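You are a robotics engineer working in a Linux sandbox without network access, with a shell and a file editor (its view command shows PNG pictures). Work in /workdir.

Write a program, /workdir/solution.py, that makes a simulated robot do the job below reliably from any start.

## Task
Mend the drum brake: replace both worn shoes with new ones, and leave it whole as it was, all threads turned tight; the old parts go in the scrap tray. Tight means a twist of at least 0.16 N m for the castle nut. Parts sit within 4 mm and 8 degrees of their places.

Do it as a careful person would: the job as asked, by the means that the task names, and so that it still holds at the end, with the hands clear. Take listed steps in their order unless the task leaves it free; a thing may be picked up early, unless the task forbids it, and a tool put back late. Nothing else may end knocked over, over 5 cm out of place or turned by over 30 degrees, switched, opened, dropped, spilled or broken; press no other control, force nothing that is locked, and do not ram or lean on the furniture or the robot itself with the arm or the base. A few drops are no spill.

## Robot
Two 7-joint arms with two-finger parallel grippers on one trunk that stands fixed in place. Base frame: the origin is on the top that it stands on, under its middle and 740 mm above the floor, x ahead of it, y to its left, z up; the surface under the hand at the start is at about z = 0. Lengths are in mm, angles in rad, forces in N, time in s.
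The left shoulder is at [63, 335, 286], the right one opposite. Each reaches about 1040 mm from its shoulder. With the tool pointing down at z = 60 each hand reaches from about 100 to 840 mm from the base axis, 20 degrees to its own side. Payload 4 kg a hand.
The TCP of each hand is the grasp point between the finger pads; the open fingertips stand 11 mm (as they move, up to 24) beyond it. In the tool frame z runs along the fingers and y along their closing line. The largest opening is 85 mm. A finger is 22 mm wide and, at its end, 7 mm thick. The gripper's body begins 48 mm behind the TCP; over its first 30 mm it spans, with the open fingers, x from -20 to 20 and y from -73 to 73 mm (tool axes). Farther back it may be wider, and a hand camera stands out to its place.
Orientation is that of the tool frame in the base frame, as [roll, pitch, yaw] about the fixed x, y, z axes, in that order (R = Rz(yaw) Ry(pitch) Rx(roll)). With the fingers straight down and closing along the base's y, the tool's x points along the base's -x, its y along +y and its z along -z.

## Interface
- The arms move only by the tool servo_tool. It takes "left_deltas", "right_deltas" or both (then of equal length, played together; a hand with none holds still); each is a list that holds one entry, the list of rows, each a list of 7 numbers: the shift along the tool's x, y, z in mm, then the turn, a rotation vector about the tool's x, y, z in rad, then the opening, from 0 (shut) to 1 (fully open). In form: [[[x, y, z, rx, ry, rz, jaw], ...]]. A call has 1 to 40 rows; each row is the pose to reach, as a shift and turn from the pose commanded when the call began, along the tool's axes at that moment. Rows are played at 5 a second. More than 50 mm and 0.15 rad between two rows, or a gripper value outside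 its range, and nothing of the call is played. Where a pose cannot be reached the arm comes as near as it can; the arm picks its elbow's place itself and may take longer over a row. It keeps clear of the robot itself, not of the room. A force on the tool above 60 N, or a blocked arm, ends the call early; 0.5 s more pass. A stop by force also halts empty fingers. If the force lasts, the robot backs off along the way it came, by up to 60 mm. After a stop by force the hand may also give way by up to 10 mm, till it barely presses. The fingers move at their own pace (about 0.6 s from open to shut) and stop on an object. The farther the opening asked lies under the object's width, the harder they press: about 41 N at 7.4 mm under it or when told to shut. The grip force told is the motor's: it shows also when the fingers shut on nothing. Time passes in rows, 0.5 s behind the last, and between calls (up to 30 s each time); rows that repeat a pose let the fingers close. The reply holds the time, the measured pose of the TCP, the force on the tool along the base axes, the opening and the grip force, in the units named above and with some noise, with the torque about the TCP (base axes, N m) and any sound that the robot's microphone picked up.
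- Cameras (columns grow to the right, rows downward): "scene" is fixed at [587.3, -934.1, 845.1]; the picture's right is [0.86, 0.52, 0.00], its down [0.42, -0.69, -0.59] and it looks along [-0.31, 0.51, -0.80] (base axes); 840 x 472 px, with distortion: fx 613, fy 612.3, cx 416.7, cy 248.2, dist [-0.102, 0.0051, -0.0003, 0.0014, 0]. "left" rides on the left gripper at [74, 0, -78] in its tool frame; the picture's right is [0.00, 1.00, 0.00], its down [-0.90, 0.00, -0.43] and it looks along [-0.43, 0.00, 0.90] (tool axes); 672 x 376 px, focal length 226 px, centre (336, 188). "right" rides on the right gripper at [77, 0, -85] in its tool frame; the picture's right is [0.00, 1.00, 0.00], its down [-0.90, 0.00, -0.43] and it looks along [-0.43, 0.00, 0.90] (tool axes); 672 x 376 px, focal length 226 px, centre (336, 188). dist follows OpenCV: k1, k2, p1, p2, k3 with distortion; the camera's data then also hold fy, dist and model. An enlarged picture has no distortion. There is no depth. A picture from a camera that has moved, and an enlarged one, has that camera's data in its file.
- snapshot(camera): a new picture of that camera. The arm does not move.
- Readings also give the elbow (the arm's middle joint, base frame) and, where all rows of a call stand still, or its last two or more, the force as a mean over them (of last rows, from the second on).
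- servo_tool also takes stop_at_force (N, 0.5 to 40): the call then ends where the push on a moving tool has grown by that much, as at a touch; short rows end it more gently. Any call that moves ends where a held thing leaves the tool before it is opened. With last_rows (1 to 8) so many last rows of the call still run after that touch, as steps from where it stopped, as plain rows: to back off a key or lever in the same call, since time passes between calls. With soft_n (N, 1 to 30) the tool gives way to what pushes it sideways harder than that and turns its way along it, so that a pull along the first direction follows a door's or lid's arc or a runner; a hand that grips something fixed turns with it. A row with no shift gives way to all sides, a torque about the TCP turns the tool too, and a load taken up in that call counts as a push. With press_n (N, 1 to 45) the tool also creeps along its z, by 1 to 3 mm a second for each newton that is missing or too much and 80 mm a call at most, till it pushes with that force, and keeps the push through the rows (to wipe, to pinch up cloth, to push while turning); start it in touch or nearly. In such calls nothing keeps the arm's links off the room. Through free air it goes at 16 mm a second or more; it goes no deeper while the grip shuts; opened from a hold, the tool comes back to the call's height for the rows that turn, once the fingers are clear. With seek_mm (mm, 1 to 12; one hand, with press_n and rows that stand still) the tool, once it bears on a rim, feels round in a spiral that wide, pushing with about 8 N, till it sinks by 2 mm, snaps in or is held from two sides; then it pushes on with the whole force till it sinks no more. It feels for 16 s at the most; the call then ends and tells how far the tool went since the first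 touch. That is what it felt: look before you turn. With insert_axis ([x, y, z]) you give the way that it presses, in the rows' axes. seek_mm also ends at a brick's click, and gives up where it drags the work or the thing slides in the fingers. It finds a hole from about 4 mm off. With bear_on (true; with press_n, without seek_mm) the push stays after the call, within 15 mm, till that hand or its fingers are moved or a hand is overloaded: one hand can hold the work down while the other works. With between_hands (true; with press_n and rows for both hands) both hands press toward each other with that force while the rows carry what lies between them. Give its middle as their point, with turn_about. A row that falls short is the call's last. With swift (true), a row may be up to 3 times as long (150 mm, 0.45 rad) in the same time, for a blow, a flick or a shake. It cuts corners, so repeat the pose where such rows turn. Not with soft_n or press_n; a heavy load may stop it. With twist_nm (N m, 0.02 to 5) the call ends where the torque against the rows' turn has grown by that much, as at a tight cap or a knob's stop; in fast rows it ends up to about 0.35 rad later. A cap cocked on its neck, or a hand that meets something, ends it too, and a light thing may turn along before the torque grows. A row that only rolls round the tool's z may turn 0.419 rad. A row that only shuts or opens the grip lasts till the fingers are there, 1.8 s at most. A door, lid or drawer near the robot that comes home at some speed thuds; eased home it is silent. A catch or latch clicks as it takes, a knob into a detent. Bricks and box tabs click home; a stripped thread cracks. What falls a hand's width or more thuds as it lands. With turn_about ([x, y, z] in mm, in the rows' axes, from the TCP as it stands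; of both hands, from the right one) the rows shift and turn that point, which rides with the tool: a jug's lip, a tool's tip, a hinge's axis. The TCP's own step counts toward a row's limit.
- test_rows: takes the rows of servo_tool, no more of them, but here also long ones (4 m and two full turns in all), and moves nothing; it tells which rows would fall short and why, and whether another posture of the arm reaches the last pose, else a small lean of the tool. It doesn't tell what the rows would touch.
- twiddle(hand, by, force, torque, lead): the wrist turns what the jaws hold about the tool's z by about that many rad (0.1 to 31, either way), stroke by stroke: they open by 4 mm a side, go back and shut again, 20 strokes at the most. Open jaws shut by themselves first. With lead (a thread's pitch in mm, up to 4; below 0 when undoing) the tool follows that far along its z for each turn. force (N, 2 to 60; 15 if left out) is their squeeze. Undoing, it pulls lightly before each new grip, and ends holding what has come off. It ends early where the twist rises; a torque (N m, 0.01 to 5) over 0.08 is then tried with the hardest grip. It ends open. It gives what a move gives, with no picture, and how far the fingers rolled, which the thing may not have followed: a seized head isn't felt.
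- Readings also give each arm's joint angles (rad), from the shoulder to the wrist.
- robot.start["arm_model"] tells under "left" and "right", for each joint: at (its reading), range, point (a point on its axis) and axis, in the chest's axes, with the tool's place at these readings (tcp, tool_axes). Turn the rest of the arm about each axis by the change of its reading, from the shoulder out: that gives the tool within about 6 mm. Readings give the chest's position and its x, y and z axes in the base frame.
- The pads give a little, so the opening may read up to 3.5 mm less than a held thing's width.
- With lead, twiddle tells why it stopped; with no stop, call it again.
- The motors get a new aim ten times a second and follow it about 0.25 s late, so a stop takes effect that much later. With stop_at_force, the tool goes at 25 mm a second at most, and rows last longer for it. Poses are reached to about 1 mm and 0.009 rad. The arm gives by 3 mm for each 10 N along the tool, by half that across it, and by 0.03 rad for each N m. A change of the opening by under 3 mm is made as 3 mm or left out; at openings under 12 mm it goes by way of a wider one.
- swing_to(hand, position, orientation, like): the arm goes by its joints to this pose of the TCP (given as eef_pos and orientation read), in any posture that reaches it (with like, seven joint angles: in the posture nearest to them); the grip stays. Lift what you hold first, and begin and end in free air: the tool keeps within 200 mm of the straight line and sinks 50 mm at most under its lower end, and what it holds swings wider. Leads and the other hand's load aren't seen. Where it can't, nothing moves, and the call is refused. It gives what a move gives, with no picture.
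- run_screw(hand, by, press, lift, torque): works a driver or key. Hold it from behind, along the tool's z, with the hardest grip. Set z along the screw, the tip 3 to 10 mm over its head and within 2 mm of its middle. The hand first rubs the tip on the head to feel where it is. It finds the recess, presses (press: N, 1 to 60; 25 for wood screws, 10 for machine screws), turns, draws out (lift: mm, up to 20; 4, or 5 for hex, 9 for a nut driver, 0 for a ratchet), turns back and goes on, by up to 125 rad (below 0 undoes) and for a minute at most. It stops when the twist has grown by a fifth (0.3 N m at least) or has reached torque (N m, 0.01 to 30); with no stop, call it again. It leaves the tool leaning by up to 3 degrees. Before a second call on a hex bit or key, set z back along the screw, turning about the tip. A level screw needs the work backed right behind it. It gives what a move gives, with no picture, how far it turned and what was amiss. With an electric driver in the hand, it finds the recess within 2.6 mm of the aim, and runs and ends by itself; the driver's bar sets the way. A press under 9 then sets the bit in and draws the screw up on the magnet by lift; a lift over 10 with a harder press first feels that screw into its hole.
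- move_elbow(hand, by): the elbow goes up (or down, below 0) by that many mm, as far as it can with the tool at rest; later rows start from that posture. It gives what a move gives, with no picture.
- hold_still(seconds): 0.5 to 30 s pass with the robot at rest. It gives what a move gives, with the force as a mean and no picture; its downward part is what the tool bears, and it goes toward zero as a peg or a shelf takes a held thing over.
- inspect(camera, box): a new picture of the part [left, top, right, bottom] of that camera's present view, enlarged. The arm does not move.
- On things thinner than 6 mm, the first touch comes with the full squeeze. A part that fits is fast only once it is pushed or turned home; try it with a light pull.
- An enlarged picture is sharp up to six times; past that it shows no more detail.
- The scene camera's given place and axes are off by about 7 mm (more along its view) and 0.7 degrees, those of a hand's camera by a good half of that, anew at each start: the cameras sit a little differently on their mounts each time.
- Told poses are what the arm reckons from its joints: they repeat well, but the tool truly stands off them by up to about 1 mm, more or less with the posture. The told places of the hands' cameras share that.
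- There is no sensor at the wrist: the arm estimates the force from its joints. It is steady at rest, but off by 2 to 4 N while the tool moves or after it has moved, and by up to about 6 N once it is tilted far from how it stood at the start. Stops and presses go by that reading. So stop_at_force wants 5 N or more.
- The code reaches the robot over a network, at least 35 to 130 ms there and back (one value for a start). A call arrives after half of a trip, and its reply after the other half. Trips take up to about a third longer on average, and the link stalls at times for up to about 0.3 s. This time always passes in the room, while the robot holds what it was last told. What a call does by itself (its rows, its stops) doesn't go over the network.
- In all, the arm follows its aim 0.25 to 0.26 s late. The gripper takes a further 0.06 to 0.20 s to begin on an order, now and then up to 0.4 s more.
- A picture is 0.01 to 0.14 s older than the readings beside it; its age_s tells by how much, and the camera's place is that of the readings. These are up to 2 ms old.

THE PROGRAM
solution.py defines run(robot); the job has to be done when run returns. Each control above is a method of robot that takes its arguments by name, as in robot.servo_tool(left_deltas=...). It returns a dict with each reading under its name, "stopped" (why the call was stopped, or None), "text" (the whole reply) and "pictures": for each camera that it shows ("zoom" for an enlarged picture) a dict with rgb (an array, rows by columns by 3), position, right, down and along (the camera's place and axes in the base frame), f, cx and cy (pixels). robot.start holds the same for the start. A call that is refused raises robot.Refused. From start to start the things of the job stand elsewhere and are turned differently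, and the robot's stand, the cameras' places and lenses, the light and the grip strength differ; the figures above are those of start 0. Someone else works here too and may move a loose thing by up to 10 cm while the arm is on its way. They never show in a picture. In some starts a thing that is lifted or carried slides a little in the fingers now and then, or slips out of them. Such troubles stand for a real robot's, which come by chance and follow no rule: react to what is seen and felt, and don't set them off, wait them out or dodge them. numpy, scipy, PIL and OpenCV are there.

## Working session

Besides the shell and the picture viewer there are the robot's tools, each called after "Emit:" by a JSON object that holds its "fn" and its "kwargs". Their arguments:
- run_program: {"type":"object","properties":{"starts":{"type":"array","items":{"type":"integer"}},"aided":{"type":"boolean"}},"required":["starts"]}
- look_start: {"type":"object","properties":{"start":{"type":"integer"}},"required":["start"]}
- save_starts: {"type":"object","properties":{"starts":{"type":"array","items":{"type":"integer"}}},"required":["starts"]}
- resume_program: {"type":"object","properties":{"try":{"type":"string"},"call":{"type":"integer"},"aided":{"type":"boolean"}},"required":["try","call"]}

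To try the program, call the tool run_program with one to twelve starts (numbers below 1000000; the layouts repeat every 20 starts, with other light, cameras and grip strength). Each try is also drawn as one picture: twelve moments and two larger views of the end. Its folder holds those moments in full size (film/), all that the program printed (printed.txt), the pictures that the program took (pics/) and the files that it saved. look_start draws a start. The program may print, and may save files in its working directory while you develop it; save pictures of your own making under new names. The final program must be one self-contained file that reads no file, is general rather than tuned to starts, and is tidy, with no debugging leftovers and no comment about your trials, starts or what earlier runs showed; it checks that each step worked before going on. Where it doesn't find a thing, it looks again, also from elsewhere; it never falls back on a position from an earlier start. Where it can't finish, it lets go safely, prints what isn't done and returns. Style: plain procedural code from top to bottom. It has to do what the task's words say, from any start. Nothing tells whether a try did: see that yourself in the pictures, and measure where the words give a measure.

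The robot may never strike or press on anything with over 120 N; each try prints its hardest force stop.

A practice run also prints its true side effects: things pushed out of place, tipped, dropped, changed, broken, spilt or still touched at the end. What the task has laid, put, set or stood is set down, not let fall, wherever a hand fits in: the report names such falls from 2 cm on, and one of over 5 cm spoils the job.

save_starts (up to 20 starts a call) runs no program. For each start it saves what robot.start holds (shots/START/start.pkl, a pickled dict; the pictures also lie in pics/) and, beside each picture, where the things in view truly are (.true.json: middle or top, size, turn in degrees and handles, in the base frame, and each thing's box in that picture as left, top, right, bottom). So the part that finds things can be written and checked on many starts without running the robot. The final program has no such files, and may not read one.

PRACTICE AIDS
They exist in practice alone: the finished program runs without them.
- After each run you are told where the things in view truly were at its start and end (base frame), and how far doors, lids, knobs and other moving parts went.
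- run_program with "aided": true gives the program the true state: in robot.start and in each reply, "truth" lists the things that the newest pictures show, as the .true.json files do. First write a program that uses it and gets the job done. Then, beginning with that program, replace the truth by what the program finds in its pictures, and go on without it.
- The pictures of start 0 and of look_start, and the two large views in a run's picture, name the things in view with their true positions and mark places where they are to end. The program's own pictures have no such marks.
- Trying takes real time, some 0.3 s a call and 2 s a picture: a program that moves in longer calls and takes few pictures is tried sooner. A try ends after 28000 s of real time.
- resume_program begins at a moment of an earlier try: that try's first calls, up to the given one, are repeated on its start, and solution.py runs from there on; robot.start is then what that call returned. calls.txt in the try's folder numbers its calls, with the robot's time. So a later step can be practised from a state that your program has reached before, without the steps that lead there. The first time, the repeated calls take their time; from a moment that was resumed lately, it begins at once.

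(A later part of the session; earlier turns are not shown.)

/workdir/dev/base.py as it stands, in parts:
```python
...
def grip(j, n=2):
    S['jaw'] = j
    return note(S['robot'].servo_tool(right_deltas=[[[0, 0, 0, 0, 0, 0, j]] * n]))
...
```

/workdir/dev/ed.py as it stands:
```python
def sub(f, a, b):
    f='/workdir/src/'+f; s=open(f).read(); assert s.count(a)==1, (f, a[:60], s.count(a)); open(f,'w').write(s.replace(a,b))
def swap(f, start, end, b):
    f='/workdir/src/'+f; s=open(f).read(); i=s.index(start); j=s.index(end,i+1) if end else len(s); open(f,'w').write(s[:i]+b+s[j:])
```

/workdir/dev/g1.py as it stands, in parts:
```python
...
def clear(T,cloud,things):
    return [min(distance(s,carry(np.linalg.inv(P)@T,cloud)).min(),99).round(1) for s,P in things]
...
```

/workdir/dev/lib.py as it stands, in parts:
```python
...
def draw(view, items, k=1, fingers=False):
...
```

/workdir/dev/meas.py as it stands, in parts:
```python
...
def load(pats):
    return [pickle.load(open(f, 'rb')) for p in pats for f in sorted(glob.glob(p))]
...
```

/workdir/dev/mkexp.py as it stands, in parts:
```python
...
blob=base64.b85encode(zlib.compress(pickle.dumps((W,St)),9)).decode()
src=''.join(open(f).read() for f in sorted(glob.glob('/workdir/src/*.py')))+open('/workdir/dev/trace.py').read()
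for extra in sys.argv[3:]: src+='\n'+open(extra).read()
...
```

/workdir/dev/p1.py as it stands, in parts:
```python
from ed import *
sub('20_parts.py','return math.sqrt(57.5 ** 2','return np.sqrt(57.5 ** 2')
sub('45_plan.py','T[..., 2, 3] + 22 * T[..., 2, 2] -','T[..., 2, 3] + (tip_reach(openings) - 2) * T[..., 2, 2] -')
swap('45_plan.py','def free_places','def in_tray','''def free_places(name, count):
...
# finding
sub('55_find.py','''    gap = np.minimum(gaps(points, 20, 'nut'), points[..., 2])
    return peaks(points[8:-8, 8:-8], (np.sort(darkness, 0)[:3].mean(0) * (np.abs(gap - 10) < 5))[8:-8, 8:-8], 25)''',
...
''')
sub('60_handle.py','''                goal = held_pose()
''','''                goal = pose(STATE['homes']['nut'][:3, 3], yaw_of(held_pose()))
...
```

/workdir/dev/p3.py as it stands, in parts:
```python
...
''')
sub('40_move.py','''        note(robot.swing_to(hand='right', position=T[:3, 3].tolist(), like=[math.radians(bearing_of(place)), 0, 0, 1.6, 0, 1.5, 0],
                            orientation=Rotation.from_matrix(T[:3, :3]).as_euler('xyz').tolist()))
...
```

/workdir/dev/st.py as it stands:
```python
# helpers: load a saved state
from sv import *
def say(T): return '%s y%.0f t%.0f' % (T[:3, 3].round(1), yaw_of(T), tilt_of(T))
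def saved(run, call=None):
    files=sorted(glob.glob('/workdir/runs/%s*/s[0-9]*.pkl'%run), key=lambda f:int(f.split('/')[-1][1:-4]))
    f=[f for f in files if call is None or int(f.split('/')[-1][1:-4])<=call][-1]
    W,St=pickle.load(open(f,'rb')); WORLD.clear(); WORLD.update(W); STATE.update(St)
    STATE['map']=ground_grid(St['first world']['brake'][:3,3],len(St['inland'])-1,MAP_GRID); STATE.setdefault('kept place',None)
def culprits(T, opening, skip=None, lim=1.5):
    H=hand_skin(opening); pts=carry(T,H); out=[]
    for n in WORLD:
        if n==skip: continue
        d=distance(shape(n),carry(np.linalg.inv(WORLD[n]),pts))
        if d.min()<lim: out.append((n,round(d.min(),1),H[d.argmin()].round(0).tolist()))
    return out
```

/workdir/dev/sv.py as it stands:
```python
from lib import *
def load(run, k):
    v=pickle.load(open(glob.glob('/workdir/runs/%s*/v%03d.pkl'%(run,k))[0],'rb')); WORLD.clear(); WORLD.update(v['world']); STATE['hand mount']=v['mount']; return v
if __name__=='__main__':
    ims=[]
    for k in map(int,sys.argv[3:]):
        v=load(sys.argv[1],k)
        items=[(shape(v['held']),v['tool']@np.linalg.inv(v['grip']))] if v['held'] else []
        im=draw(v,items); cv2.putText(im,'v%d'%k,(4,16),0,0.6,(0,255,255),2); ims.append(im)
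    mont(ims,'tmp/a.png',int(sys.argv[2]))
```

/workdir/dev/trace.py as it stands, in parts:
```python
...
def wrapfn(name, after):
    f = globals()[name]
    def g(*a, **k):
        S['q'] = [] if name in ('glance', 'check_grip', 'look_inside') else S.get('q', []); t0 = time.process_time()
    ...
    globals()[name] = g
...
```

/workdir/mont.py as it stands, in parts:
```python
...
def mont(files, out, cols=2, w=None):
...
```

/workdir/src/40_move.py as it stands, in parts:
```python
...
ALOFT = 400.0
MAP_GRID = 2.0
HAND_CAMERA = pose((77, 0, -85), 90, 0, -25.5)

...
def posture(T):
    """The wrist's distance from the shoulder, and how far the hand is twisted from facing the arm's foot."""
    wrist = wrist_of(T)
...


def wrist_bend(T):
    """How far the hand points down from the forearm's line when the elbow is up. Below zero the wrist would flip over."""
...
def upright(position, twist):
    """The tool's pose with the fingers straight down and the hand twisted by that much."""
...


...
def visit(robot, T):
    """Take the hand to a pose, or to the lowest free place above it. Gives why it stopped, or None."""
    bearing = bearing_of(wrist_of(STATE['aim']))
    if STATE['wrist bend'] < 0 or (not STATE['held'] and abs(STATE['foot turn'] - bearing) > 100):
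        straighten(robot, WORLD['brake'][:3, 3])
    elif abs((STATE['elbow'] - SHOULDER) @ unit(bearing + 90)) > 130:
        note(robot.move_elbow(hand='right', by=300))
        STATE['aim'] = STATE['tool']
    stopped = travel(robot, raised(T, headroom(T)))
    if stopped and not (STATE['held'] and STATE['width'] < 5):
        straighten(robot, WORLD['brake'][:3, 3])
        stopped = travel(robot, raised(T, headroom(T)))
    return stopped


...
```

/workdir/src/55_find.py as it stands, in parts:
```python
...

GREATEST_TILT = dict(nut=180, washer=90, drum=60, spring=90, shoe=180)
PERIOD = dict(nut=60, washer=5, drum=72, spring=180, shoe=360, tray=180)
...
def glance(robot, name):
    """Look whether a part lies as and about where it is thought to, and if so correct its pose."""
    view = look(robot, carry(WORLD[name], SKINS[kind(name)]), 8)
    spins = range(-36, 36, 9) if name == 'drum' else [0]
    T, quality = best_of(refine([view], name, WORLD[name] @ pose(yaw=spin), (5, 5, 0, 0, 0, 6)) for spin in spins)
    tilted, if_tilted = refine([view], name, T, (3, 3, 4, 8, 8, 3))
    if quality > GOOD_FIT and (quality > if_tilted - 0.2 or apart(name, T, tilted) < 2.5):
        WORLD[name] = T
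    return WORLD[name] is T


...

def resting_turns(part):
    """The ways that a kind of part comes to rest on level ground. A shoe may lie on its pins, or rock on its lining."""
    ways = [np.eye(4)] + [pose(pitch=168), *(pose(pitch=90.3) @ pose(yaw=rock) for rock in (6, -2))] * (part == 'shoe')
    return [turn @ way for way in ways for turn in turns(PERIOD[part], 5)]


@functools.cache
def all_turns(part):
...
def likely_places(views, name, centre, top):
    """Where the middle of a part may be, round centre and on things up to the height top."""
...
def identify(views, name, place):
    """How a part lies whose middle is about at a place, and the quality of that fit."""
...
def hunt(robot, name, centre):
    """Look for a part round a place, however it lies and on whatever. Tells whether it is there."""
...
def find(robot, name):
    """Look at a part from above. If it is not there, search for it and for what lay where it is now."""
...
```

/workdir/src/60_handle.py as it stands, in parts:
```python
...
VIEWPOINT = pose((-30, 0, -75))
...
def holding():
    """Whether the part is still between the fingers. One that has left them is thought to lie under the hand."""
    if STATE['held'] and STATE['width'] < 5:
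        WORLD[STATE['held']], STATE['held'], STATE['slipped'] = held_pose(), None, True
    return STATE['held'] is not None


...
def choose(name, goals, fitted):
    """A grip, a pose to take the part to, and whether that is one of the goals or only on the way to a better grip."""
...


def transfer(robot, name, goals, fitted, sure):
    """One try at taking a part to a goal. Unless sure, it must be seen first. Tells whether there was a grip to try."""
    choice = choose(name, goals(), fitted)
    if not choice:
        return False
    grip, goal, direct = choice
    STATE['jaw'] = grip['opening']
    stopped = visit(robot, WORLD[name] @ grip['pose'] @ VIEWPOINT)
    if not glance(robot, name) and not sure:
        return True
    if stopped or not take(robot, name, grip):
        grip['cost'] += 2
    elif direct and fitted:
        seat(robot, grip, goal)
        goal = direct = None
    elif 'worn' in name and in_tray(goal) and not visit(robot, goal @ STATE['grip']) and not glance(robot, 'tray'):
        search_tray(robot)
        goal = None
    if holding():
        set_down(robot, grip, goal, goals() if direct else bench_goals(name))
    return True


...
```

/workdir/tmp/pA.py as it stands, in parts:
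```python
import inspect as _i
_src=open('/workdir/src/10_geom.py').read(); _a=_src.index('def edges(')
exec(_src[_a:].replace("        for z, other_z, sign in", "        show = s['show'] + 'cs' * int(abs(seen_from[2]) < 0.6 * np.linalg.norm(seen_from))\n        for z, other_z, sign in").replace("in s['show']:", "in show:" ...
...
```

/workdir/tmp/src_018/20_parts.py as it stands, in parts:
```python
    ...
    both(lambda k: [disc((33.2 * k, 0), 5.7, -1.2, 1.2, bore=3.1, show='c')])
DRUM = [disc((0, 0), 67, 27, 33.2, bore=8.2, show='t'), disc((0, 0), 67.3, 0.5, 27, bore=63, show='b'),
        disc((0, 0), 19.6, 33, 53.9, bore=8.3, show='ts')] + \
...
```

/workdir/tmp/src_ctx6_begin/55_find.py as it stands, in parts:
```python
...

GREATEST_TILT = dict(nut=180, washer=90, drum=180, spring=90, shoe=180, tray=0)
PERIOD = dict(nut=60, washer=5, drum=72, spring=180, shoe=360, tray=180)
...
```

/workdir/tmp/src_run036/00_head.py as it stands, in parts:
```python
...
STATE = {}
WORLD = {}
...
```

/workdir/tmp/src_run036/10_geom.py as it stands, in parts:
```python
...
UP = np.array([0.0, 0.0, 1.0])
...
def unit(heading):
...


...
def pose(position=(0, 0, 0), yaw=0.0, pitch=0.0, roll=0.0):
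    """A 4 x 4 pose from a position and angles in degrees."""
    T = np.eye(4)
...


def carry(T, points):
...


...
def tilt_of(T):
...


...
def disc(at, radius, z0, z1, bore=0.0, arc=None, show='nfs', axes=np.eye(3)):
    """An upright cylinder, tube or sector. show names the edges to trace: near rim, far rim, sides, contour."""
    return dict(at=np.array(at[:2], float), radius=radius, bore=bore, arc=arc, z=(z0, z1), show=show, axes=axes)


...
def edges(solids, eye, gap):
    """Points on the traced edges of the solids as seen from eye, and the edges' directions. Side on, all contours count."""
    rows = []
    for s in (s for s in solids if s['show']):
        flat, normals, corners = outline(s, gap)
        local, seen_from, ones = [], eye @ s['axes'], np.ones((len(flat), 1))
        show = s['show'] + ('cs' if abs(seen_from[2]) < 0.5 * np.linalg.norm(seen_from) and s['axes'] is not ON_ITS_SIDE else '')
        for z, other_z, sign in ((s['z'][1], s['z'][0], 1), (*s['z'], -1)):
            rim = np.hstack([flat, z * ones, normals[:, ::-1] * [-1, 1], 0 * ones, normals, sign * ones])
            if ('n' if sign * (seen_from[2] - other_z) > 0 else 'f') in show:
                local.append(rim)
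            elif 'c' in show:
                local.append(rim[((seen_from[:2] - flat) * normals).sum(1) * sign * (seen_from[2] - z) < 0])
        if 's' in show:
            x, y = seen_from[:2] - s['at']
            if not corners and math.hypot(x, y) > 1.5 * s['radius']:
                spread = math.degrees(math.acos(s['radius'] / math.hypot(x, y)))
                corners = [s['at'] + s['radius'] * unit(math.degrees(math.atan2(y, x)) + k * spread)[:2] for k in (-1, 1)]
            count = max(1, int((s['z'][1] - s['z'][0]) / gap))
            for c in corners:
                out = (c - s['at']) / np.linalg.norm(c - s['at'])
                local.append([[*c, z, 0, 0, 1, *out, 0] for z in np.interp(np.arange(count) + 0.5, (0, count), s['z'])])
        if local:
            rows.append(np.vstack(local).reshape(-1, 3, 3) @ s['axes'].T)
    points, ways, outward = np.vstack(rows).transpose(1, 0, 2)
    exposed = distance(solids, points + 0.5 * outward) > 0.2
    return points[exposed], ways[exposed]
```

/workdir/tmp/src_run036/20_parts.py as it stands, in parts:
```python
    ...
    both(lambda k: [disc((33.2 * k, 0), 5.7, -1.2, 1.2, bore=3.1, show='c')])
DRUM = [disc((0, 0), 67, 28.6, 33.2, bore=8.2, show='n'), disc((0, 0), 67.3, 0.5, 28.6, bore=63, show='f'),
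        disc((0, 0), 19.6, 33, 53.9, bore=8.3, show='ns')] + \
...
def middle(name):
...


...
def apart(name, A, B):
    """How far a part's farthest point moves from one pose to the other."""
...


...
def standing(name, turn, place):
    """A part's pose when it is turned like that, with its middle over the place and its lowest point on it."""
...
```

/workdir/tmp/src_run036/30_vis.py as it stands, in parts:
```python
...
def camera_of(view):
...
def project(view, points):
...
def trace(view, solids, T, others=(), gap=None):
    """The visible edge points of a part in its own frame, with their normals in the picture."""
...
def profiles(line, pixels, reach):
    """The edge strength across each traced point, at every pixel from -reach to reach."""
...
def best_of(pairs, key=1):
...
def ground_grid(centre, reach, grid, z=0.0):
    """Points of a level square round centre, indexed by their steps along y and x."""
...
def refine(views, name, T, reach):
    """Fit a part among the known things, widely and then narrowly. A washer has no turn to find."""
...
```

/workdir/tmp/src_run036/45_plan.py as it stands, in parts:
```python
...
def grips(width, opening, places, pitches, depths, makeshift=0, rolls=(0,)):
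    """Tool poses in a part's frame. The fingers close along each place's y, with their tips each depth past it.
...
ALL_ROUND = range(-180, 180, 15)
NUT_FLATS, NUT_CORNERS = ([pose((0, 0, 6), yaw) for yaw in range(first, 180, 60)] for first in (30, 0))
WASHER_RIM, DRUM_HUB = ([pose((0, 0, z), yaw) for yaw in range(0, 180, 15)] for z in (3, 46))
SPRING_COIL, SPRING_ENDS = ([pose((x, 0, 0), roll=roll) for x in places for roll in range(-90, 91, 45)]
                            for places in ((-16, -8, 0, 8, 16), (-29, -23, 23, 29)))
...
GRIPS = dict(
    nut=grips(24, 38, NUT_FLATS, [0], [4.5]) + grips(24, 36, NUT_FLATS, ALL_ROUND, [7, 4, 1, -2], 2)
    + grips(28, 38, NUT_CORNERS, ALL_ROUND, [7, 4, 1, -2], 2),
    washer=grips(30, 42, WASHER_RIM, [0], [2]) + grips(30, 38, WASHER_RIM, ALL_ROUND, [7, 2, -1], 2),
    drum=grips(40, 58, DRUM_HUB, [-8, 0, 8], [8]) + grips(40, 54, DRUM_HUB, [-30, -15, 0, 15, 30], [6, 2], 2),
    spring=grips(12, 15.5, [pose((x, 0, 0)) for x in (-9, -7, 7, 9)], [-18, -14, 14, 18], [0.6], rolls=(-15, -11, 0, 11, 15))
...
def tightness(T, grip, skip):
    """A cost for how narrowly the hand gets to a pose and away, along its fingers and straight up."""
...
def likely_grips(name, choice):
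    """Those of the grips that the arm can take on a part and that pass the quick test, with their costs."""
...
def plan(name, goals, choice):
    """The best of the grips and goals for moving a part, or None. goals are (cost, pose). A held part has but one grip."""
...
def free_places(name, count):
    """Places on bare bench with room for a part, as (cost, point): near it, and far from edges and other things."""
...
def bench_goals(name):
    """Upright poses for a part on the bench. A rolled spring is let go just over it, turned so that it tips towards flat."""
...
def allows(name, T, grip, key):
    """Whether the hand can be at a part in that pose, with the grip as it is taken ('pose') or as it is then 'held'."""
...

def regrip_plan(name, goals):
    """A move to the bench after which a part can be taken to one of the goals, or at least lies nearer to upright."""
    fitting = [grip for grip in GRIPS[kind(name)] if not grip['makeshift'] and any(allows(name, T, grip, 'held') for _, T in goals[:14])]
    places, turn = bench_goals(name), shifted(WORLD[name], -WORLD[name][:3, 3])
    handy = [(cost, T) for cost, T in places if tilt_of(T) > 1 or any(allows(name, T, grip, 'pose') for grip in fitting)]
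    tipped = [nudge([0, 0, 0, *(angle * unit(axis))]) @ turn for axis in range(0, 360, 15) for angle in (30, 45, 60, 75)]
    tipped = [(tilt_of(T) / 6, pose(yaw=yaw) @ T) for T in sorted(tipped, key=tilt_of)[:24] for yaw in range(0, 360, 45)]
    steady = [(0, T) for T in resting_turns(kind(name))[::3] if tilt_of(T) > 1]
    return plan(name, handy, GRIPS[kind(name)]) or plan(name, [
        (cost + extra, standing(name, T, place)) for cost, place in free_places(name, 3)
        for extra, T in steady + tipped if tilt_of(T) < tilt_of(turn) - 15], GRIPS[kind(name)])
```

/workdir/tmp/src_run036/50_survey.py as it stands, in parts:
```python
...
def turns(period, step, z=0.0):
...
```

```bash
cd /workdir && cp -r src tmp/src_run037
python3 - <<'E'
import sys; sys.path.insert(0,'/workdir/dev')
from ed import *
sub('45_plan.py',"    + grips(28, 38, NUT_CORNERS, ALL_ROUND, [7, 4, 1, -2], 2),","    + grips(28, 38, NUT_CORNERS, ALL_ROUND, [7, 4], 4) + grips(28, 38, NUT_CORNERS, [-15, 0, 15], [1, -2], 4),")
sub('45_plan.py',"grips(40, 54, DRUM_HUB, [-30, -15, 0, 15, 30], [6, 2], 2),","grips(40, 54, DRUM_HUB, range(-45, 46, 15), [6, 2], 2)\n    + grips(7, 16, DRUM_WALL, [-135, 135], [14, 10], 2),")
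sub('45_plan.py',"SPRING_COIL, SPRING_ENDS =","DRUM_WALL = [pose(63.8 * unit(a) + 3 * UP, a + 90) for a in ALL_ROUND]\nSPRING_COIL, SPRING_ENDS =")
sub('10_geom.py',"near rim, far rim, sides, contour.","near, far or bottom rim, sides, contour.")
sub('10_geom.py',"> 0 else 'f') in show:","> 0 else 'f') in show or (sign < 0 and 'b' in show):")
sub('20_parts.py',"bore=63, show='f')","bore=63, show='b')")
sub('55_find.py',"drum=60,","drum=180,")
swap('55_find.py','def resting_turns(part):','@functools.cache','''def resting_turns(part):
    """The ways that a kind of part comes to rest on level ground: a shoe also on its pins or its lining, a drum also on its hub."""
    ways = dict(shoe=[pose(pitch=168), *(pose(pitch=90.3) @ pose(yaw=rock) for rock in (6, -2))], drum=[pose(pitch=180)])
    return [turn @ way for way in [np.eye(4), *ways.get(part, [])] for turn in turns(PERIOD[part], 5)]


''')
sub('45_plan.py','''    return plan(name, handy, GRIPS''','''    if name == 'drum' and tilt_of(turn) > 105:
        steady, tipped = [(0, pose(yaw=yaw, pitch=90) @ pose(yaw=spin)) for yaw in ALL_ROUND for spin in ALL_ROUND], []
    return plan(name, handy, GRIPS''')
E
cat > dev/u1.py <<'E'
from st import *
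import time
g=hunt.__globals__
for run,k0,k1,call in (('037_start126',96,100,365),('037_start121',79,87,247)):
    saved(run,call); STATE['held']=None
    H=pickle.load(open(glob.glob('/workdir/runs/%s/h%03d.pkl'%(run,k0))[0],'rb'))
    views=[load(run,k) for k in range(k0,k0+4)]; t=time.time()
    P=likely_places(views,'drum',H['centre']*[1,1,0],124); print(np.round(P).tolist(),'%.0fs'%(time.time()-t))
    views=[load(run,k) for k in range(k1,k1+4)]; t=time.time()
    T,q=identify(views,'drum',P[0]); print(say(T),q,'%.0fs'%(time.time()-t)); WORLD['drum']=T
    t=time.time(); r=regrip_plan('drum',bench_goals('drum'))
    print(r and (say(r[1]),r[0]['pose'][:3,3].round(),posture(T@r[0]['pose']),posture(r[1]@r[0]['pose'])),'%.0fs'%(time.time()-t))
    if r:
        WORLD['drum']=T=r[1]; r=choose('drum',bench_goals('drum'),False); print(r and (say(r[1]),r[0]['pose'][:3,3].round(),posture(T@r[0]['pose']),posture(r[1]@r[0]['pose'])))
E
python3 dev/u1.py; cat dev/mkexp.py
```

```text
[[404.0, -496.0, 30.0], [389.0, -480.0, 31.0], [396.0, -480.0, 47.0]] 90s
[ 403.1 -499.2   54.8] y-110 t179 0.5783718257842841 74s
('[ 503.  -506.4   67.7] y-165 t90', array([-59.,  25.,  -4.]), (np.float64(555.8440989918089), np.float64(17.62263452298646)), (np.float64(450.36944990958153), np.float64(-82.11543746343744))) 14s
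('[ 510.  -532.7   -0.1] y-30 t0', array([ -4., -14.,  61.]), (np.float64(649.8023731949564), np.float64(-23.44631458659444)), (np.float64(465.2560520259195), np.float64(97.22698865972086)))
[[544.0, -503.0, 30.0], [547.0, -506.0, 45.0], [530.0, -512.0, 42.0]] 79s
[ 545.9 -501.6   56. ] y21 t175 0.56116726508092 76s
('[ 450.  -297.6   67.7] y-105 t90', array([ 9., 64., -4.]), (np.float64(496.173871962712), np.float64(80.48405414956255)), (np.float64(595.6181746742333), np.float64(-6.596218290364192))) 13s
None
# python3 dev/mkexp.py RUN CALL exp.py [more.py]: solution.py that loads the state saved at CALL and calls experiment(robot)
import sys, glob, pickle, base64, zlib, numpy as np
run, call = sys.argv[1], int(sys.argv[2])
files=sorted(glob.glob('/workdir/runs/%s*/s[0-9]*.pkl'%run), key=lambda f:int(f.split('/')[-1][1:-4]))
f=[f for f in files if int(f.split('/')[-1][1:-4])<=call][-1]; print(f)
W,St=pickle.load(open(f,'rb'))
for k in ('inland','heights'): St[k]=St[k].astype(np.float16)
blob=base64.b85encode(zlib.compress(pickle.dumps((W,St)),9)).decode()
src=''.join(open(f).read() for f in sorted(glob.glob('/workdir/src/*.py')))+open('/workdir/dev/trace.py').read()
for extra in sys.argv[3:]: src+='\n'+open(extra).read()
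src+='''
import base64, zlib
W0, SAVED = pickle.loads(zlib.decompress(base64.b85decode(%r)))
S['calls'] = %d
def mend(robot):
    STATE.update({k: v.astype(float) if k in ('inland', 'heights') else v for k, v in SAVED.items()}); WORLD.update(W0)
    note(robot.start); STATE['aim'] = STATE['tool']
    STATE['map'] = ground_grid(STATE['first world']['brake'][:3, 3], len(STATE['inland']) - 1, MAP_GRID); STATE['first views'] = []
    experiment(robot)
''' % (blob, call)
open('/workdir/solution.py','w').write(src); print(len(src))
```

```bash
cd /workdir && cat > dev/u2.py <<'E'
from st import *
run='037_start126'; saved(run,365); STATE['held']=None
views=[load(run,k) for k in range(100,104)]
T,q=refine(views,'drum',pose((403.1,-499.2,54.8),-110,180),(2,2,2,3,3,0.1)); print(say(T),q)
for z in (0,0.5,1,28.6):
    out=[]
    for r in list(np.arange(7,10,.4))+list(np.arange(60,69,0.4)):
        s=[disc((0,0),r,z,z+.01,show='n')]; tot=[]
        for v in views:
            l=trace(v,s,T,[]); tot.append(profiles(l,project(v,carry(T,l['points'])),1)[:,1].mean())
        out.append((round(r,1),round(100*np.mean(tot),1)))
    print(z,' '.join('%s:%s'%o for o in out))
mont([draw(v,[(DRUM,T)]) for v in views[:2]],'tmp/a.png',2)
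E
python3 dev/u2.py
```

```text
[ 404.4 -498.3   55.4] y70 t179 0.5630297264912687
0 7.0:0.3 7.4:0.3 7.8:0.3 8.2:0.3 8.6:0.2 9.0:0.3 9.4:0.3 9.8:0.4 60.0:1.5 60.4:1.5 60.8:1.4 61.2:1.4 61.6:2.1 62.0:4.5 62.4:9.5 62.8:16.9 63.2:20.8 63.6:19.0 64.0:14.5 64.4:9.1 64.8:5.0 65.2:2.9 65.6:4.4 66.0:8.2 66.4:10.5 66.8:11.1 67.2:10.0 67.6:7.6 68.0:5.8 68.4:4.3 68.8:2.8
0.5 7.0:0.2 7.4:0.3 7.8:0.3 8.2:0.3 8.6:0.2 9.0:0.2 9.4:0.3 9.8:0.4 60.0:1.5 60.4:1.5 60.8:1.5 61.2:1.4 61.6:1.5 62.0:2.8 62.4:6.4 62.8:13.6 63.2:19.6 63.6:20.5 64.0:17.8 64.4:12.1 64.8:6.7 65.2:3.2 65.6:2.9 66.0:6.0 66.4:9.1 66.8:11.6 67.2:11.7 67.6:9.5 68.0:6.8 68.4:4.7 68.8:3.1
1 7.0:0.2 7.4:0.3 7.8:0.3 8.2:0.3 8.6:0.2 9.0:0.2 9.4:0.4 9.8:0.4 60.0:1.6 60.4:1.5 60.8:1.5 61.2:1.4 61.6:1.3 62.0:1.8 62.4:4.0 62.8:10.2 63.2:17.0 63.6:20.2 64.0:20.1 64.4:15.5 64.8:9.2 65.2:4.4 65.6:2.5 66.0:4.1 66.4:7.1 66.8:10.8 67.2:12.7 67.6:11.6 68.0:8.4 68.4:5.5 68.8:3.4
28.6 7.0:14.6 7.4:25.2 7.8:33.5 8.2:34.4 8.6:27.9 9.0:17.5 9.4:8.2 9.8:2.6 60.0:3.7 60.4:3.6 60.8:3.5 61.2:3.3 61.6:3.4 62.0:3.9 62.4:5.2 62.8:7.1 63.2:8.0 63.6:8.8 64.0:9.1 64.4:6.5 64.8:4.2 65.2:5.0 65.6:5.3 66.0:4.9 66.4:4.2 66.8:4.1 67.2:4.3 67.6:3.9 68.0:3.5 68.4:3.7 68.8:4.1
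```

View /workdir/tmp/a.png

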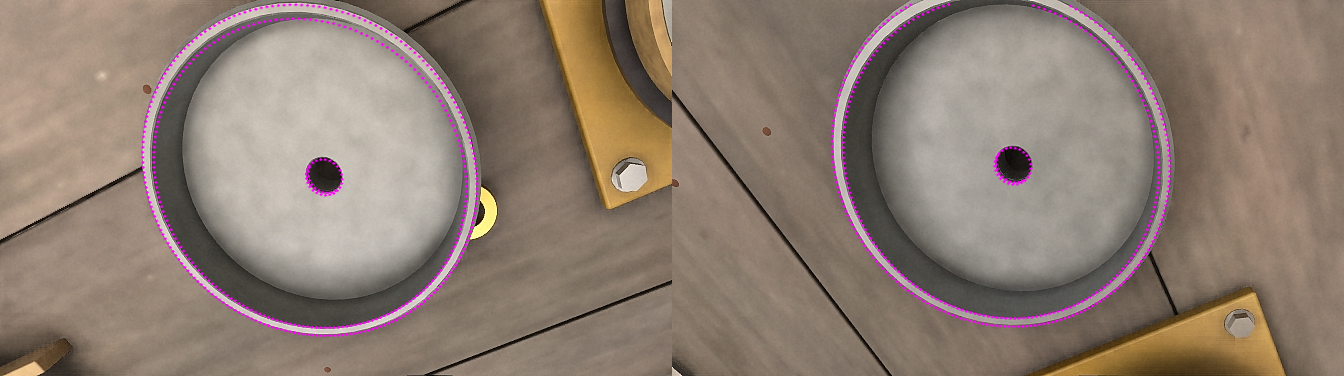

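```bash
cd /workdir && cat > dev/u2.py <<'E'
from st import *
for run,call,k0,c in (('037_start126',365,100,(404,-498,28)),('037_start121',247,87,(544,-504,29))):
    saved(run,call); STATE['held']=None
    views=[load(run,k) for k in range(k0,k0+4)]
    R=[refine(views,'drum',pose(c,y,176)@pose((0,0,-27)),(3,3,2,3,3,0)) for y in range(0,360,45)]
    print([round(q,2) for _,q in R]); T,q=best_of(R); print(say(T),carry(T,middle('drum')).round(1),q)
    for z in (0.5,28.6):
        out=[]
        for r in list(np.arange(61,69,0.4)):
            s=[disc((0,0),r,z,z+.01,show='n')]; tot=[]
            for v in views:
                l=trace(v,s,T,[]); tot.append(profiles(l,project(v,carry(T,l['points'])),1)[:,1].mean())
            out.append((round(r,1),round(100*np.mean(tot))))
        print(z,' '.join('%s:%s'%o for o in out))
E
python3 dev/u2.py
```

```text
[0.6, 0.54, 0.56, 0.53, 0.56, 0.58, 0.58, 0.54]
[ 403.5 -497.2   55.5] y180 t178 [ 403.8 -498.    28.4] 0.5963281099367927
0.5 61.0:1 61.4:1 61.8:2 62.2:5 62.6:12 63.0:18 63.4:20 63.8:17 64.2:13 64.6:8 65.0:5 65.4:4 65.8:6 66.2:9 66.6:11 67.0:11 67.4:9 67.8:7 68.2:5 68.6:4
28.6 61.0:4 61.4:4 61.8:5 62.2:6 62.6:7 63.0:8 63.4:8 63.8:7 64.2:6 64.6:4 65.0:5 65.4:5 65.8:5 66.2:4 66.6:4 67.0:4 67.4:4 67.8:4 68.2:4 68.6:4
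[0.55, 0.49, 0.56, 0.53, 0.56, 0.55, 0.52, 0.55]
[ 545.4 -503.2   57. ] y-90 t176 [ 543.7 -504.1   29.9] 0.5618955605048488
0.5 61.0:1 61.4:2 61.8:3 62.2:6 62.6:12 63.0:19 63.4:21 63.8:18 64.2:13 64.6:8 65.0:4 65.4:2 65.8:6 66.2:10 66.6:13 67.0:13 67.4:11 67.8:8 68.2:5 68.6:5
28.6 61.0:3 61.4:3 61.8:4 62.2:6 62.6:9 63.0:12 63.4:12 63.8:7 64.2:4 64.6:5 65.0:5 65.4:5 65.8:5 66.2:5 66.6:5 67.0:4 67.4:4 67.8:3 68.2:4 68.6:4
```

```bash
cd /workdir && cat > dev/u3.py <<'E'
from st import *
run='037_start126'; saved(run,365); STATE['held']=None
views=[load(run,k) for k in range(100,104)]
T,q=refine(views,'drum',pose((403.1,-499.2,54.8),-110,180),(2,2,2,3,3,0)); print(say(T),q)
ims=[]
for v in views:
    U,q=refine([v],'drum',T,(4,4,3,4,4,0)); print(say(U),carry(U,middle('drum')).round(1),round(q,2),camera_of(v)[:3,3].round(),v['focal'])
    ims.append(cv2.resize(draw(v,[(DRUM,T)])[0:190,320:540],None,fx=2,fy=2,interpolation=cv2.INTER_CUBIC))
mont(ims,'tmp/a.png',4)
E
python3 dev/u3.py
```

```text
[ 404.4 -498.3   55.4] y70 t179 0.563040706218969
[ 402.2 -498.2   57.5] y70 t179 [ 401.9 -497.9   30.3] 0.69 [ 340. -476.  256.] [501.4 501.4]
[ 404.5 -498.3   56.3] y70 t178 [ 404.1 -499.1   29.2] 0.71 [ 386. -554.  256.] [500. 500.]
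[ 404.3 -498.4   57.5] y70 t179 [ 404.8 -498.6   30.3] 0.74 [ 465. -508.  256.] [501.4 501.4]
[ 403.6 -497.1   57.3] y70 t179 [ 403.8 -496.7   30.1] 0.66 [ 418. -429.  256.] [501.4 501.4]
```

View /workdir/tmp/a.png

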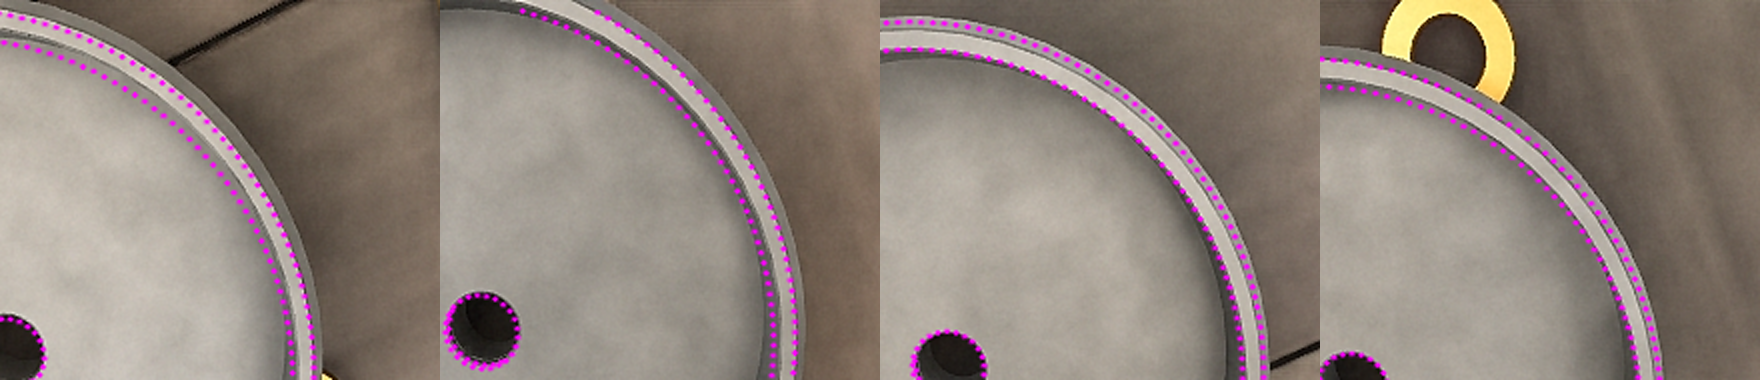

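```bash
cd /workdir && cat > dev/u3.py <<'E'
from st import *
for run,call,k0,T0 in (('037_start126',365,100,pose((403.5,-498,54.5),-110,180)),('037_start121',247,87,None)):
    saved(run,call); STATE['held']=None
    views=[load(run,k) for k in range(k0,k0+4)]
    for bore,outer,z in ((63.8,67,0),(64,67,0),(64,67.3,0.5),(63.3,66.4,0),(63.5,66.5,0.5),(64.4,67.3,0.5)):
        DRUM[1].update(bore=bore,radius=outer,z=(z,28.6))
        c=(404,-498,28) if T0 is not None else (544,-504,29)
        T,q=best_of([refine(views,'drum',pose(c,y,177)@pose((0,0,-27)),(3,3,2,3,3,0)) for y in range(0,360,90)])
        print(bore,outer,z,say(T),carry(T,middle('drum')).round(1),round(q,2))
E
python3 dev/u3.py
```

```text
63.8 67 0 [ 403.3 -498.4   54.4] y90 t180 [ 403.5 -498.4   27.2] 0.95
64 67 0 [ 403.3 -498.4   54.1] y-180 t179 [ 403.5 -498.4   26.9] 0.96
64 67.3 0.5 [ 403.5 -498.4   54.4] y90 t180 [ 403.6 -498.4   27.2] 0.92
63.3 66.4 0 [ 403.3 -497.8   55.4] y90 t179 [ 403.5 -498.2   28.3] 0.79
63.5 66.5 0.5 [ 403.5 -498.    55.8] y0 t179 [ 403.5 -498.3   28.6] 0.83
64.4 67.3 0.5 [ 403.5 -498.7   53.9] y-0 t179 [ 403.6 -498.4   26.7] 0.86
63.8 67 0 [ 545.2 -502.3   55.9] y90 t176 [ 543.6 -503.5   28.8] 0.96
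64 67 0 [ 545.1 -502.2   55.8] y90 t176 [ 543.6 -503.5   28.7] 0.96
64 67.3 0.5 [ 545.  -502.2   55.9] y180 t176 [ 543.6 -503.5   28.8] 0.93
63.3 66.4 0 [ 545.  -502.8   57. ] y180 t177 [ 543.6 -503.6   29.8] 0.78
63.5 66.5 0.5 [ 545.2 -502.5   57.3] y90 t176 [ 543.7 -503.5   30.2] 0.81
64.4 67.3 0.5 [ 545.2 -501.8   55.4] y180 t175 [ 543.6 -503.5   28.3] 0.8
```

```bash
cd /workdir && python3 - <<'E'
import sys; sys.path.insert(0,'/workdir/dev')
from ed import *
sub('20_parts.py',"bore=63, show='b')","bore=64, show='b')")
sub('45_plan.py',"grips(7, 16, DRUM_WALL","grips(6, 15, DRUM_WALL")
sub('45_plan.py',"63.8 * unit(a)","64.3 * unit(a)")
sub('40_move.py',"STATE['width'] < 5)","STATE['width'] < EMPTY)")
sub('60_handle.py',"STATE['width'] < 5:","STATE['width'] < EMPTY:")
sub('40_move.py',"MAP_GRID = 2.0\n","EMPTY = 1.5\nMAP_GRID = 2.0\n")
sub('45_plan.py','''    if name == 'drum' and tilt_of(turn) > 105:
        steady, tipped = [(0, pose(yaw=yaw, pitch=90) @ pose(yaw=spin)) for yaw in ALL_ROUND for spin in ALL_ROUND], []
''','')
sub('45_plan.py','''def regrip_plan(name, goals):
    """A move to the bench after which a part can be taken to one of the goals, or at least lies nearer to upright."""
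''','''def edge_goals():
    """Poses for an overturned drum: on its edge, where the hand can get at the hub."""
    ways = [(cost, standing('drum', pose(yaw=yaw, pitch=90), place)) for cost, place in free_places('drum', 5) for yaw in ALL_ROUND]
    return [(cost, T @ pose(yaw=spin)) for cost, T in ways
            if any(allows('drum', T, grip, 'pose') for grip in GRIPS['drum'] if grip['width'] == 40) for spin in ALL_ROUND]


def regrip_plan(name, goals):
    """A move to the bench after which a part can be taken to one of the goals, or at least lies nearer to upright."""
    if name == 'drum' and tilt_of(WORLD[name]) > 135:
        return plan(name, edge_goals(), GRIPS[name])
''')
E
cat > dev/u1.py <<'E'
from st import *
import time
for run,call,T in (('037_start126',365,pose((403.3,-498.4,54.3),20,180)),('037_start121',247,pose((545.1,-502.2,55.8),40,0)@pose(pitch=-176))):
    saved(run,call); STATE['held']=None; WORLD['drum']=T
    t=time.time(); r=choose('drum',bench_goals('drum'),False)
    print(r and (say(r[1]),r[0]['pose'][:3,3].round(),np.round(posture(T@r[0]['pose'])),np.round(posture(r[1]@r[0]['pose']))),'%.0fs'%(time.time()-t))
    if r:
      for spin in (0,18,36,54):
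        WORLD['drum']=T=r[1]@pose(yaw=spin); s=choose('drum',bench_goals('drum'),False); print(s and (say(s[1]),s[0]['pose'][:3,3].round(),np.round(posture(T@s[0]['pose'])),np.round(posture(s[1]@s[0]['pose']))))
E
python3 dev/u1.py
cat > dev/e20.py <<'E'
def scene(robot): robot.snapshot(camera='scene')
wrapfn('take', lambda r, robot, *a: scene(robot))
wrapfn('bring', lambda r, robot, *a: scene(robot))
wrapfn('let_go', lambda r, robot, *a: scene(robot))
def experiment(robot):
    WORLD['drum'] = pose((403.3, -498.4, 54.3), 20, 180)
    for k in range(3):
        transfer(robot, 'drum', lambda: bench_goals('drum'), False, True)
        find(robot, 'drum')
        if tilt_of(WORLD['drum']) < 5: break
E
python3 dev/mkexp.py 037_start126 368 dev/e20.py
```

```text
('[ 503.  -506.4   67.7] y-165 t90', array([-39.,  52.,  -4.]), array([595.,   4.]), array([451., -82.])) 13s
('[ 510.  -532.7   -0.1] y0 t0', array([-10., -10.,  61.]), array([650., -23.]), array([465.,  97.]))
('[ 510.  -532.7   -0.1] y-120 t0', array([-13.,  -7.,  61.]), array([644., -21.]), array([451., -94.]))
None
('[ 510.  -532.7   -0.1] y60 t0', array([-14.,   4.,  61.]), array([662., -28.]), array([465.,  97.]))
('[ 447.3 -304.2   67.7] y-2 t90', array([  7., -64.,  -4.]), array([511.,  84.]), array([567., -16.])) 11s
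('[ 423.8 -290.6   -0.1] y-60 t0', array([14.,  4., 61.]), array([280., -75.]), array([544., -32.]))
('[ 423.8 -290.6   -0.1] y-30 t0', array([15., -0., 61.]), array([291., -74.]), array([571., -22.]))
None
None
/workdir/runs/037_start126/s355.pkl
220877
```

Emit:
{"fn": "resume_program", "kwargs": {"try": "037_start126", "call": 368, "aided": true}}

```text
start 126: the program ran to its end; ended at 1406 s after 40 calls; force stops 0; side effects: none; picture: runs/038_start126/film.png
truly, at the start (base frame, mm): new brake shoe middle [284.0, -544.0, 14.0], turned 26.0 degrees; new brake shoe middle [456.0, -394.0, 14.0], turned -144.0 degrees; brake drum middle [262.0, -361.0, 74.0], turned -45.0 degrees; thick brass washer middle [262.0, -361.0, 104.0], turned -45.0 degrees; castle nut middle [262.0, -361.0, 114.0], turned -45.0 degrees; scrap tray top [124.0, -103.0, 4.0], turned -45.0 degrees; leaflet middle [553.0, -177.0, 133.0], turned -39.0 degrees
truly, at the end (base frame, mm): 
The brake is mended.
```

```bash
cd /workdir && cut -c1-200 runs/038_start126/log.txt; ls runs/038_start126/pics | grep png | tr '\n' ' '; cat > dev/m10.py <<'E'
import sys,glob,cv2,numpy as np
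fs=sorted(glob.glob('/workdir/runs/%s*/pics/*scene.png'%sys.argv[1])); x0,y0,x1,y1=map(int,sys.argv[2:6]); n=int(sys.argv[6])
ims=[cv2.imread(f)[y0:y1,x0:x1] for f in fs]
while len(ims)%n: ims.append(0*ims[0])
cv2.imwrite('/workdir/tmp/a.png',np.vstack([np.hstack(ims[i:i+n]) for i in range(0,len(ims),n)]))
E
python3 dev/m10.py 038 300 130 680 400 3
```

```text
368    0 plan drum NONE 96 0s
368    0 plan drum NONE 96 0s
368    0 plan drum to [ 503.  -506.4   67.7] y-165.0 t90.0 G [-39.  52.  -4.] [0.61 0.35 0.71] mk post [595.   4.] [451. -82.] tight 0.6 0.0 5s
369 1312     elbow [387.0, -498.0, 491.0] [-26.  61. -29.  62.  19. 107. -11.]
370 1312   glance drum True [ 403.5 -498.8   54.3] y179.1 t180.0 q 0.59 0.59 0.64 0.64 v1 
375 1332   take drum True w 5.2 z 98
378 1337   grip [-2.4  1.   3.5] [-0.2 -0.1 -2.5] q 0.48 0.55 0.64 v2 w 5.6 
380 1343   bring 0.8 F [ 3.   1.6 -2.8]
386 1351   glance drum True [ 505.4 -507.4   67.7] y-164.7 t90.0 q 0.64 0.63 0.65 0.66 v3 
386 1351 plan drum NONE 96 0s
386 1351 plan drum to [ 510.  -532.7   -0.1] y30.0 t0.0 G [-14.  -4.  61.] [ 0.68  0.18 -0.71] mk post [659. -25.] [465.  97.] tight 0.4 0.0 0s
387 1360     elbow [309.9, -617.1, 464.0] [-48.  65.  -4.  43. -26. 108. -24.]
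388 1360   glance drum True [ 505.3 -507.8   67.7] y-165.0 t90.0 q 0.45 0.46 0.83 0.83 v4 
393 1376   take drum True w 40.0 z 121
396 1383     elbow [91.0, -687.9, 504.9] [-84.  59. -54. 102.  -2.  36.  95.]
397 1383   grip [ 0. -0.  0.] [ 0.  0. -0.] q 0.26 0.27 0.29 v5 w 40.0 
400 1390   bring 1.3 F [ 1.7 -0.4 -3. ]
405 1396     !  ['right hand out of reach, approached as far as the arm can: row 1'] [470.3, -574.2, 104.0]
407 1400   glance drum True [ 511.8 -532.5   -0.1] y29.8 t0.0 q 0.43 0.43 0.91 0.91 v6 
408_zoom.png 410_zoom.png 416_scene.png 418_zoom.png 421_scene.png 424_scene.png 426_zoom.png 428_zoom.png 434_scene.png 437_zoom.png 441_scene.png 444_scene.png 447_zoom.png 
```

View /workdir/tmp/a.png

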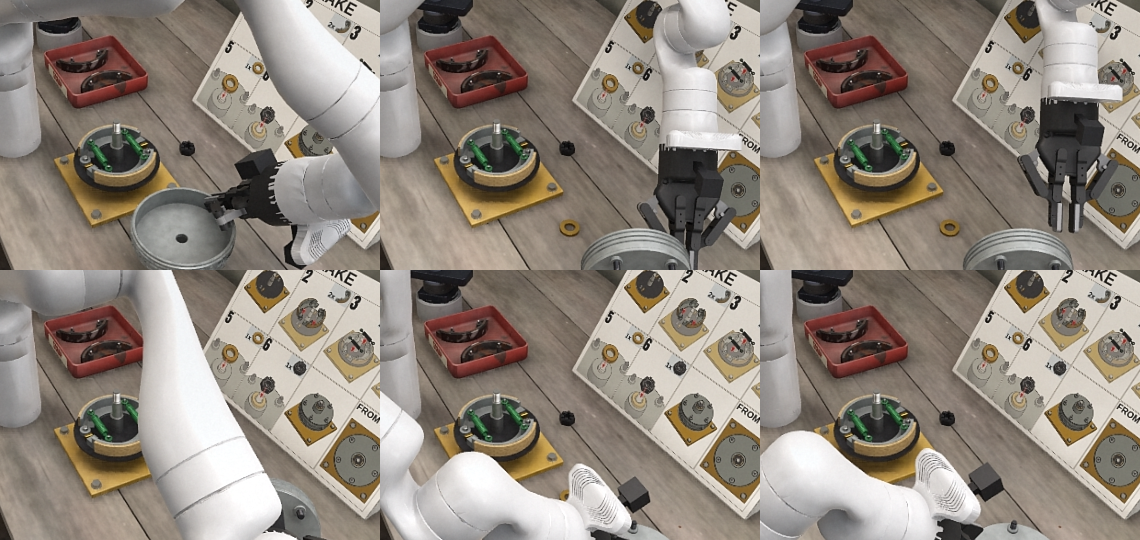

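```bash
cd /workdir && cat > dev/u4.py <<'E'
from st import *
WORLD.clear(); WORLD['drum']=pose((0,0,300)); STATE.update(held=None,map=ground_grid((0,0),100,2),heights=np.zeros((101,101)))
for opening in (54,48):
  for pitch in (45,40):
    for depth in (6,2,-1):
        G=[grips(40,opening,[pose((0,0,46),yaw)],[pitch],[depth],2)[0] for yaw in range(0,72,6)]
        print(opening,pitch,depth,[round(float(tightness(WORLD['drum']@g['pose'],g,('drum',None))),1) for g in G])
g=grips(40,54,[pose((0,0,46),0)],[45],[2],2)[0]
for yaw in range(0,72,12): print(yaw,culprits(WORLD['drum']@pose(yaw=yaw)@g['pose'],54))
E
python3 dev/u4.py
```

```text
54 45 6 [2.2, 2.2, 2.2, 2.2, 2.2, 2.2, 2.2, 2.2, 2.2, 2.2, 2.2, 2.2]
54 45 2 [0.4, 0.4, 0.4, 0.4, 0.4, 0.4, 0.4, 0.4, 0.4, 0.4, 0.4, 0.4]
54 45 -1 [0.3, 0.3, 0.3, 0.3, 0.3, 0.3, 0.3, 0.3, 0.3, 0.3, 0.3, 0.3]
54 40 6 [1.4, 1.4, 1.4, 1.4, 1.4, 1.4, 1.4, 1.4, 1.4, 1.4, 1.4, 1.4]
54 40 2 [0.3, 0.3, 0.3, 0.3, 0.3, 0.3, 0.3, 0.3, 0.3, 0.3, 0.3, 0.3]
54 40 -1 [0.3, 0.3, 0.3, 0.3, 0.3, 0.3, 0.3, 0.3, 0.3, 0.3, 0.3, 0.3]
48 45 6 [3.5, 3.5, 3.5, 3.5, 3.5, 3.5, 3.5, 3.5, 3.5, 3.5, 3.5, 3.5]
48 45 2 [0.6, 0.6, 0.6, 0.6, 0.6, 0.6, 0.6, 0.6, 0.6, 0.6, 0.6, 0.6]
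48 45 -1 [0.6, 0.6, 0.6, 0.6, 0.6, 0.6, 0.6, 0.6, 0.6, 0.6, 0.6, 0.6]
48 40 6 [2.8, 2.8, 2.8, 2.8, 2.8, 2.8, 2.8, 2.8, 2.8, 2.8, 2.8, 2.8]
48 40 2 [0.6, 0.6, 0.6, 0.6, 0.6, 0.6, 0.6, 0.6, 0.6, 0.6, 0.6, 0.6]
48 40 -1 [0.6, 0.6, 0.6, 0.6, 0.6, 0.6, 0.6, 0.6, 0.6, 0.6, 0.6, 0.6]
0 []
12 []
24 []
36 []
48 []
60 []
```

```bash
cd /workdir && cat > dev/u4.py <<'E'
from st import *
for run,call,T0 in (('037_start126',365,pose((503,-506.4,67.7),-165,90)),('037_start121',247,None)):
    saved(run,call); STATE['held']=None
    if T0 is None:
        WORLD['drum']=pose((545.1,-502.2,55.8),40,0)@pose(pitch=-176)
    else: WORLD['drum']=pose((403.3,-498.4,54.3),20,180)
    T0=choose('drum',bench_goals('drum'),False)[1]; print(T0[:3,2].round(2))
    for spin in (0,18,36,54):
        WORLD['drum']=T=T0@pose(yaw=spin); G,c=likely_grips('drum',GRIPS['drum'])
        print(spin,[(g['width'],round(k,1),round(float(wrist_bend(T@g['pose']))),round(float(tightness(T@g['pose'],g,('drum',None))),1)) for g,k in zip(G,c) if g['width']==40])
E
python3 dev/u4.py
```

```text
[ 0.26 -0.97  0.  ]
0 [(40, np.float64(3.6), 95, 2.2), (40, np.float64(3.6), 95, 0.4)]
18 [(40, np.float64(3.7), 93, 2.2), (40, np.float64(3.7), 94, 0.4)]
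36 []
54 [(40, np.float64(3.4), 98, 2.2), (40, np.float64(3.4), 99, 0.4)]
[-0.87  0.5   0.  ]
0 [(40, np.float64(9.1), 6, 2.2), (40, np.float64(8.5), 7, 0.4), (40, np.float64(8.6), 6, 2.2), (40, np.float64(8.0), 7, 0.4)]
18 [(40, np.float64(7.0), 11, 2.2), (40, np.float64(6.4), 12, 0.4), (40, np.float64(6.5), 11, 2.2), (40, np.float64(5.9), 12, 0.4)]
36 []
54 []
```

```bash
cd /workdir && python3 - <<'E'
import sys; sys.path.insert(0,'/workdir/dev')
from ed import *
swap('45_plan.py','def edge_goals():','def regrip_plan','''def edge_goals():
    """Poses for an overturned drum: on its edge, where the hand can get at the hub even if the drum rolls a little."""
    ways = [(cost, standing('drum', pose(yaw=yaw, pitch=90), place)) for cost, place in free_places('drum', 5) for yaw in ALL_ROUND]
    on_hub = grips(40, 54, DRUM_HUB[:1], [-45, 45], [2])
    return [(cost, T @ pose(yaw=spin)) for cost, T in ways
            if any(all(allows('drum', T @ pose(yaw=roll), grip, 'pose') for roll in (-10, 10)) for grip in on_hub) for spin in ALL_ROUND]


''')
sub('55_find.py',"if name == 'drum' else [0]","if name == 'drum' and tilt_of(WORLD[name]) < 135 else [0]")
sub('60_handle.py','''    STATE['jaw'] = grip['opening']
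    stopped = visit(robot, WORLD[name] @ grip['pose'] @ VIEWPOINT)
    if not glance(robot, name) and not sure:
''','''    STATE['jaw'], planned = grip['opening'], WORLD[name]
    stopped = visit(robot, planned @ grip['pose'] @ VIEWPOINT)
    if (not glance(robot, name) and not sure) or apart(name, planned, WORLD[name]) > 12:
''')
E
python3 dev/u1.py; ls runs/037_start121 | grep "^s"; sed -i "s/WORLD\['drum'\] = pose((403.3, -498.4, 54.3), 20, 180)/WORLD['drum'] = pose((500, -470, 113), 110); find(robot, 'drum')/; s/range(3)/range(5)/" dev/e20.py; python3 dev/mkexp.py 037_start121 250 dev/e20.py
```

```text
('[ 490.8 -551.9   67.7] y-45 t90', array([ 52., -39.,  -4.]), array([598.,  -3.]), array([531.,  98.])) 12s
('[ 510.  -532.7   -0.1] y-150 t0', array([ -7., -13.,  61.]), array([629.,  47.]), array([451., -94.]))
('[ 510.  -532.7   -0.1] y0 t0', array([-10., -10.,  61.]), array([638.,  49.]), array([465.,  97.]))
('[ 510.  -532.7   -0.1] y-120 t0', array([-13.,  -7.,  61.]), array([647.,  51.]), array([451., -94.]))
('[ 510.  -532.7   -0.1] y-90 t0', array([-15.,   0.,  61.]), array([611.,  43.]), array([451., -94.]))
('[ 430.8 -264.3   67.7] y165 t90', array([24., 60., -4.]), array([442.,  99.]), array([472.,  36.])) 11s
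('[ 423.8 -290.6   -0.1] y-30 t0', array([14., -4., 61.]), array([362., 109.]), array([544., -32.]))
('[ 423.8 -290.6   -0.1] y0 t0', array([13., -7., 61.]), array([350., 111.]), array([571., -22.]))
('[ 423.8 -290.6   -0.1] y30 t0', array([  7., -13.,  61.]), array([396., 104.]), array([571., -22.]))
('[ 423.8 -290.6   -0.1] y30 t0', array([  4., -14.,  61.]), array([385., 106.]), array([544., -32.]))
s033.pkl
s203.pkl
s235.pkl
solution.py
/workdir/runs/037_start121/s235.pkl
231875
```

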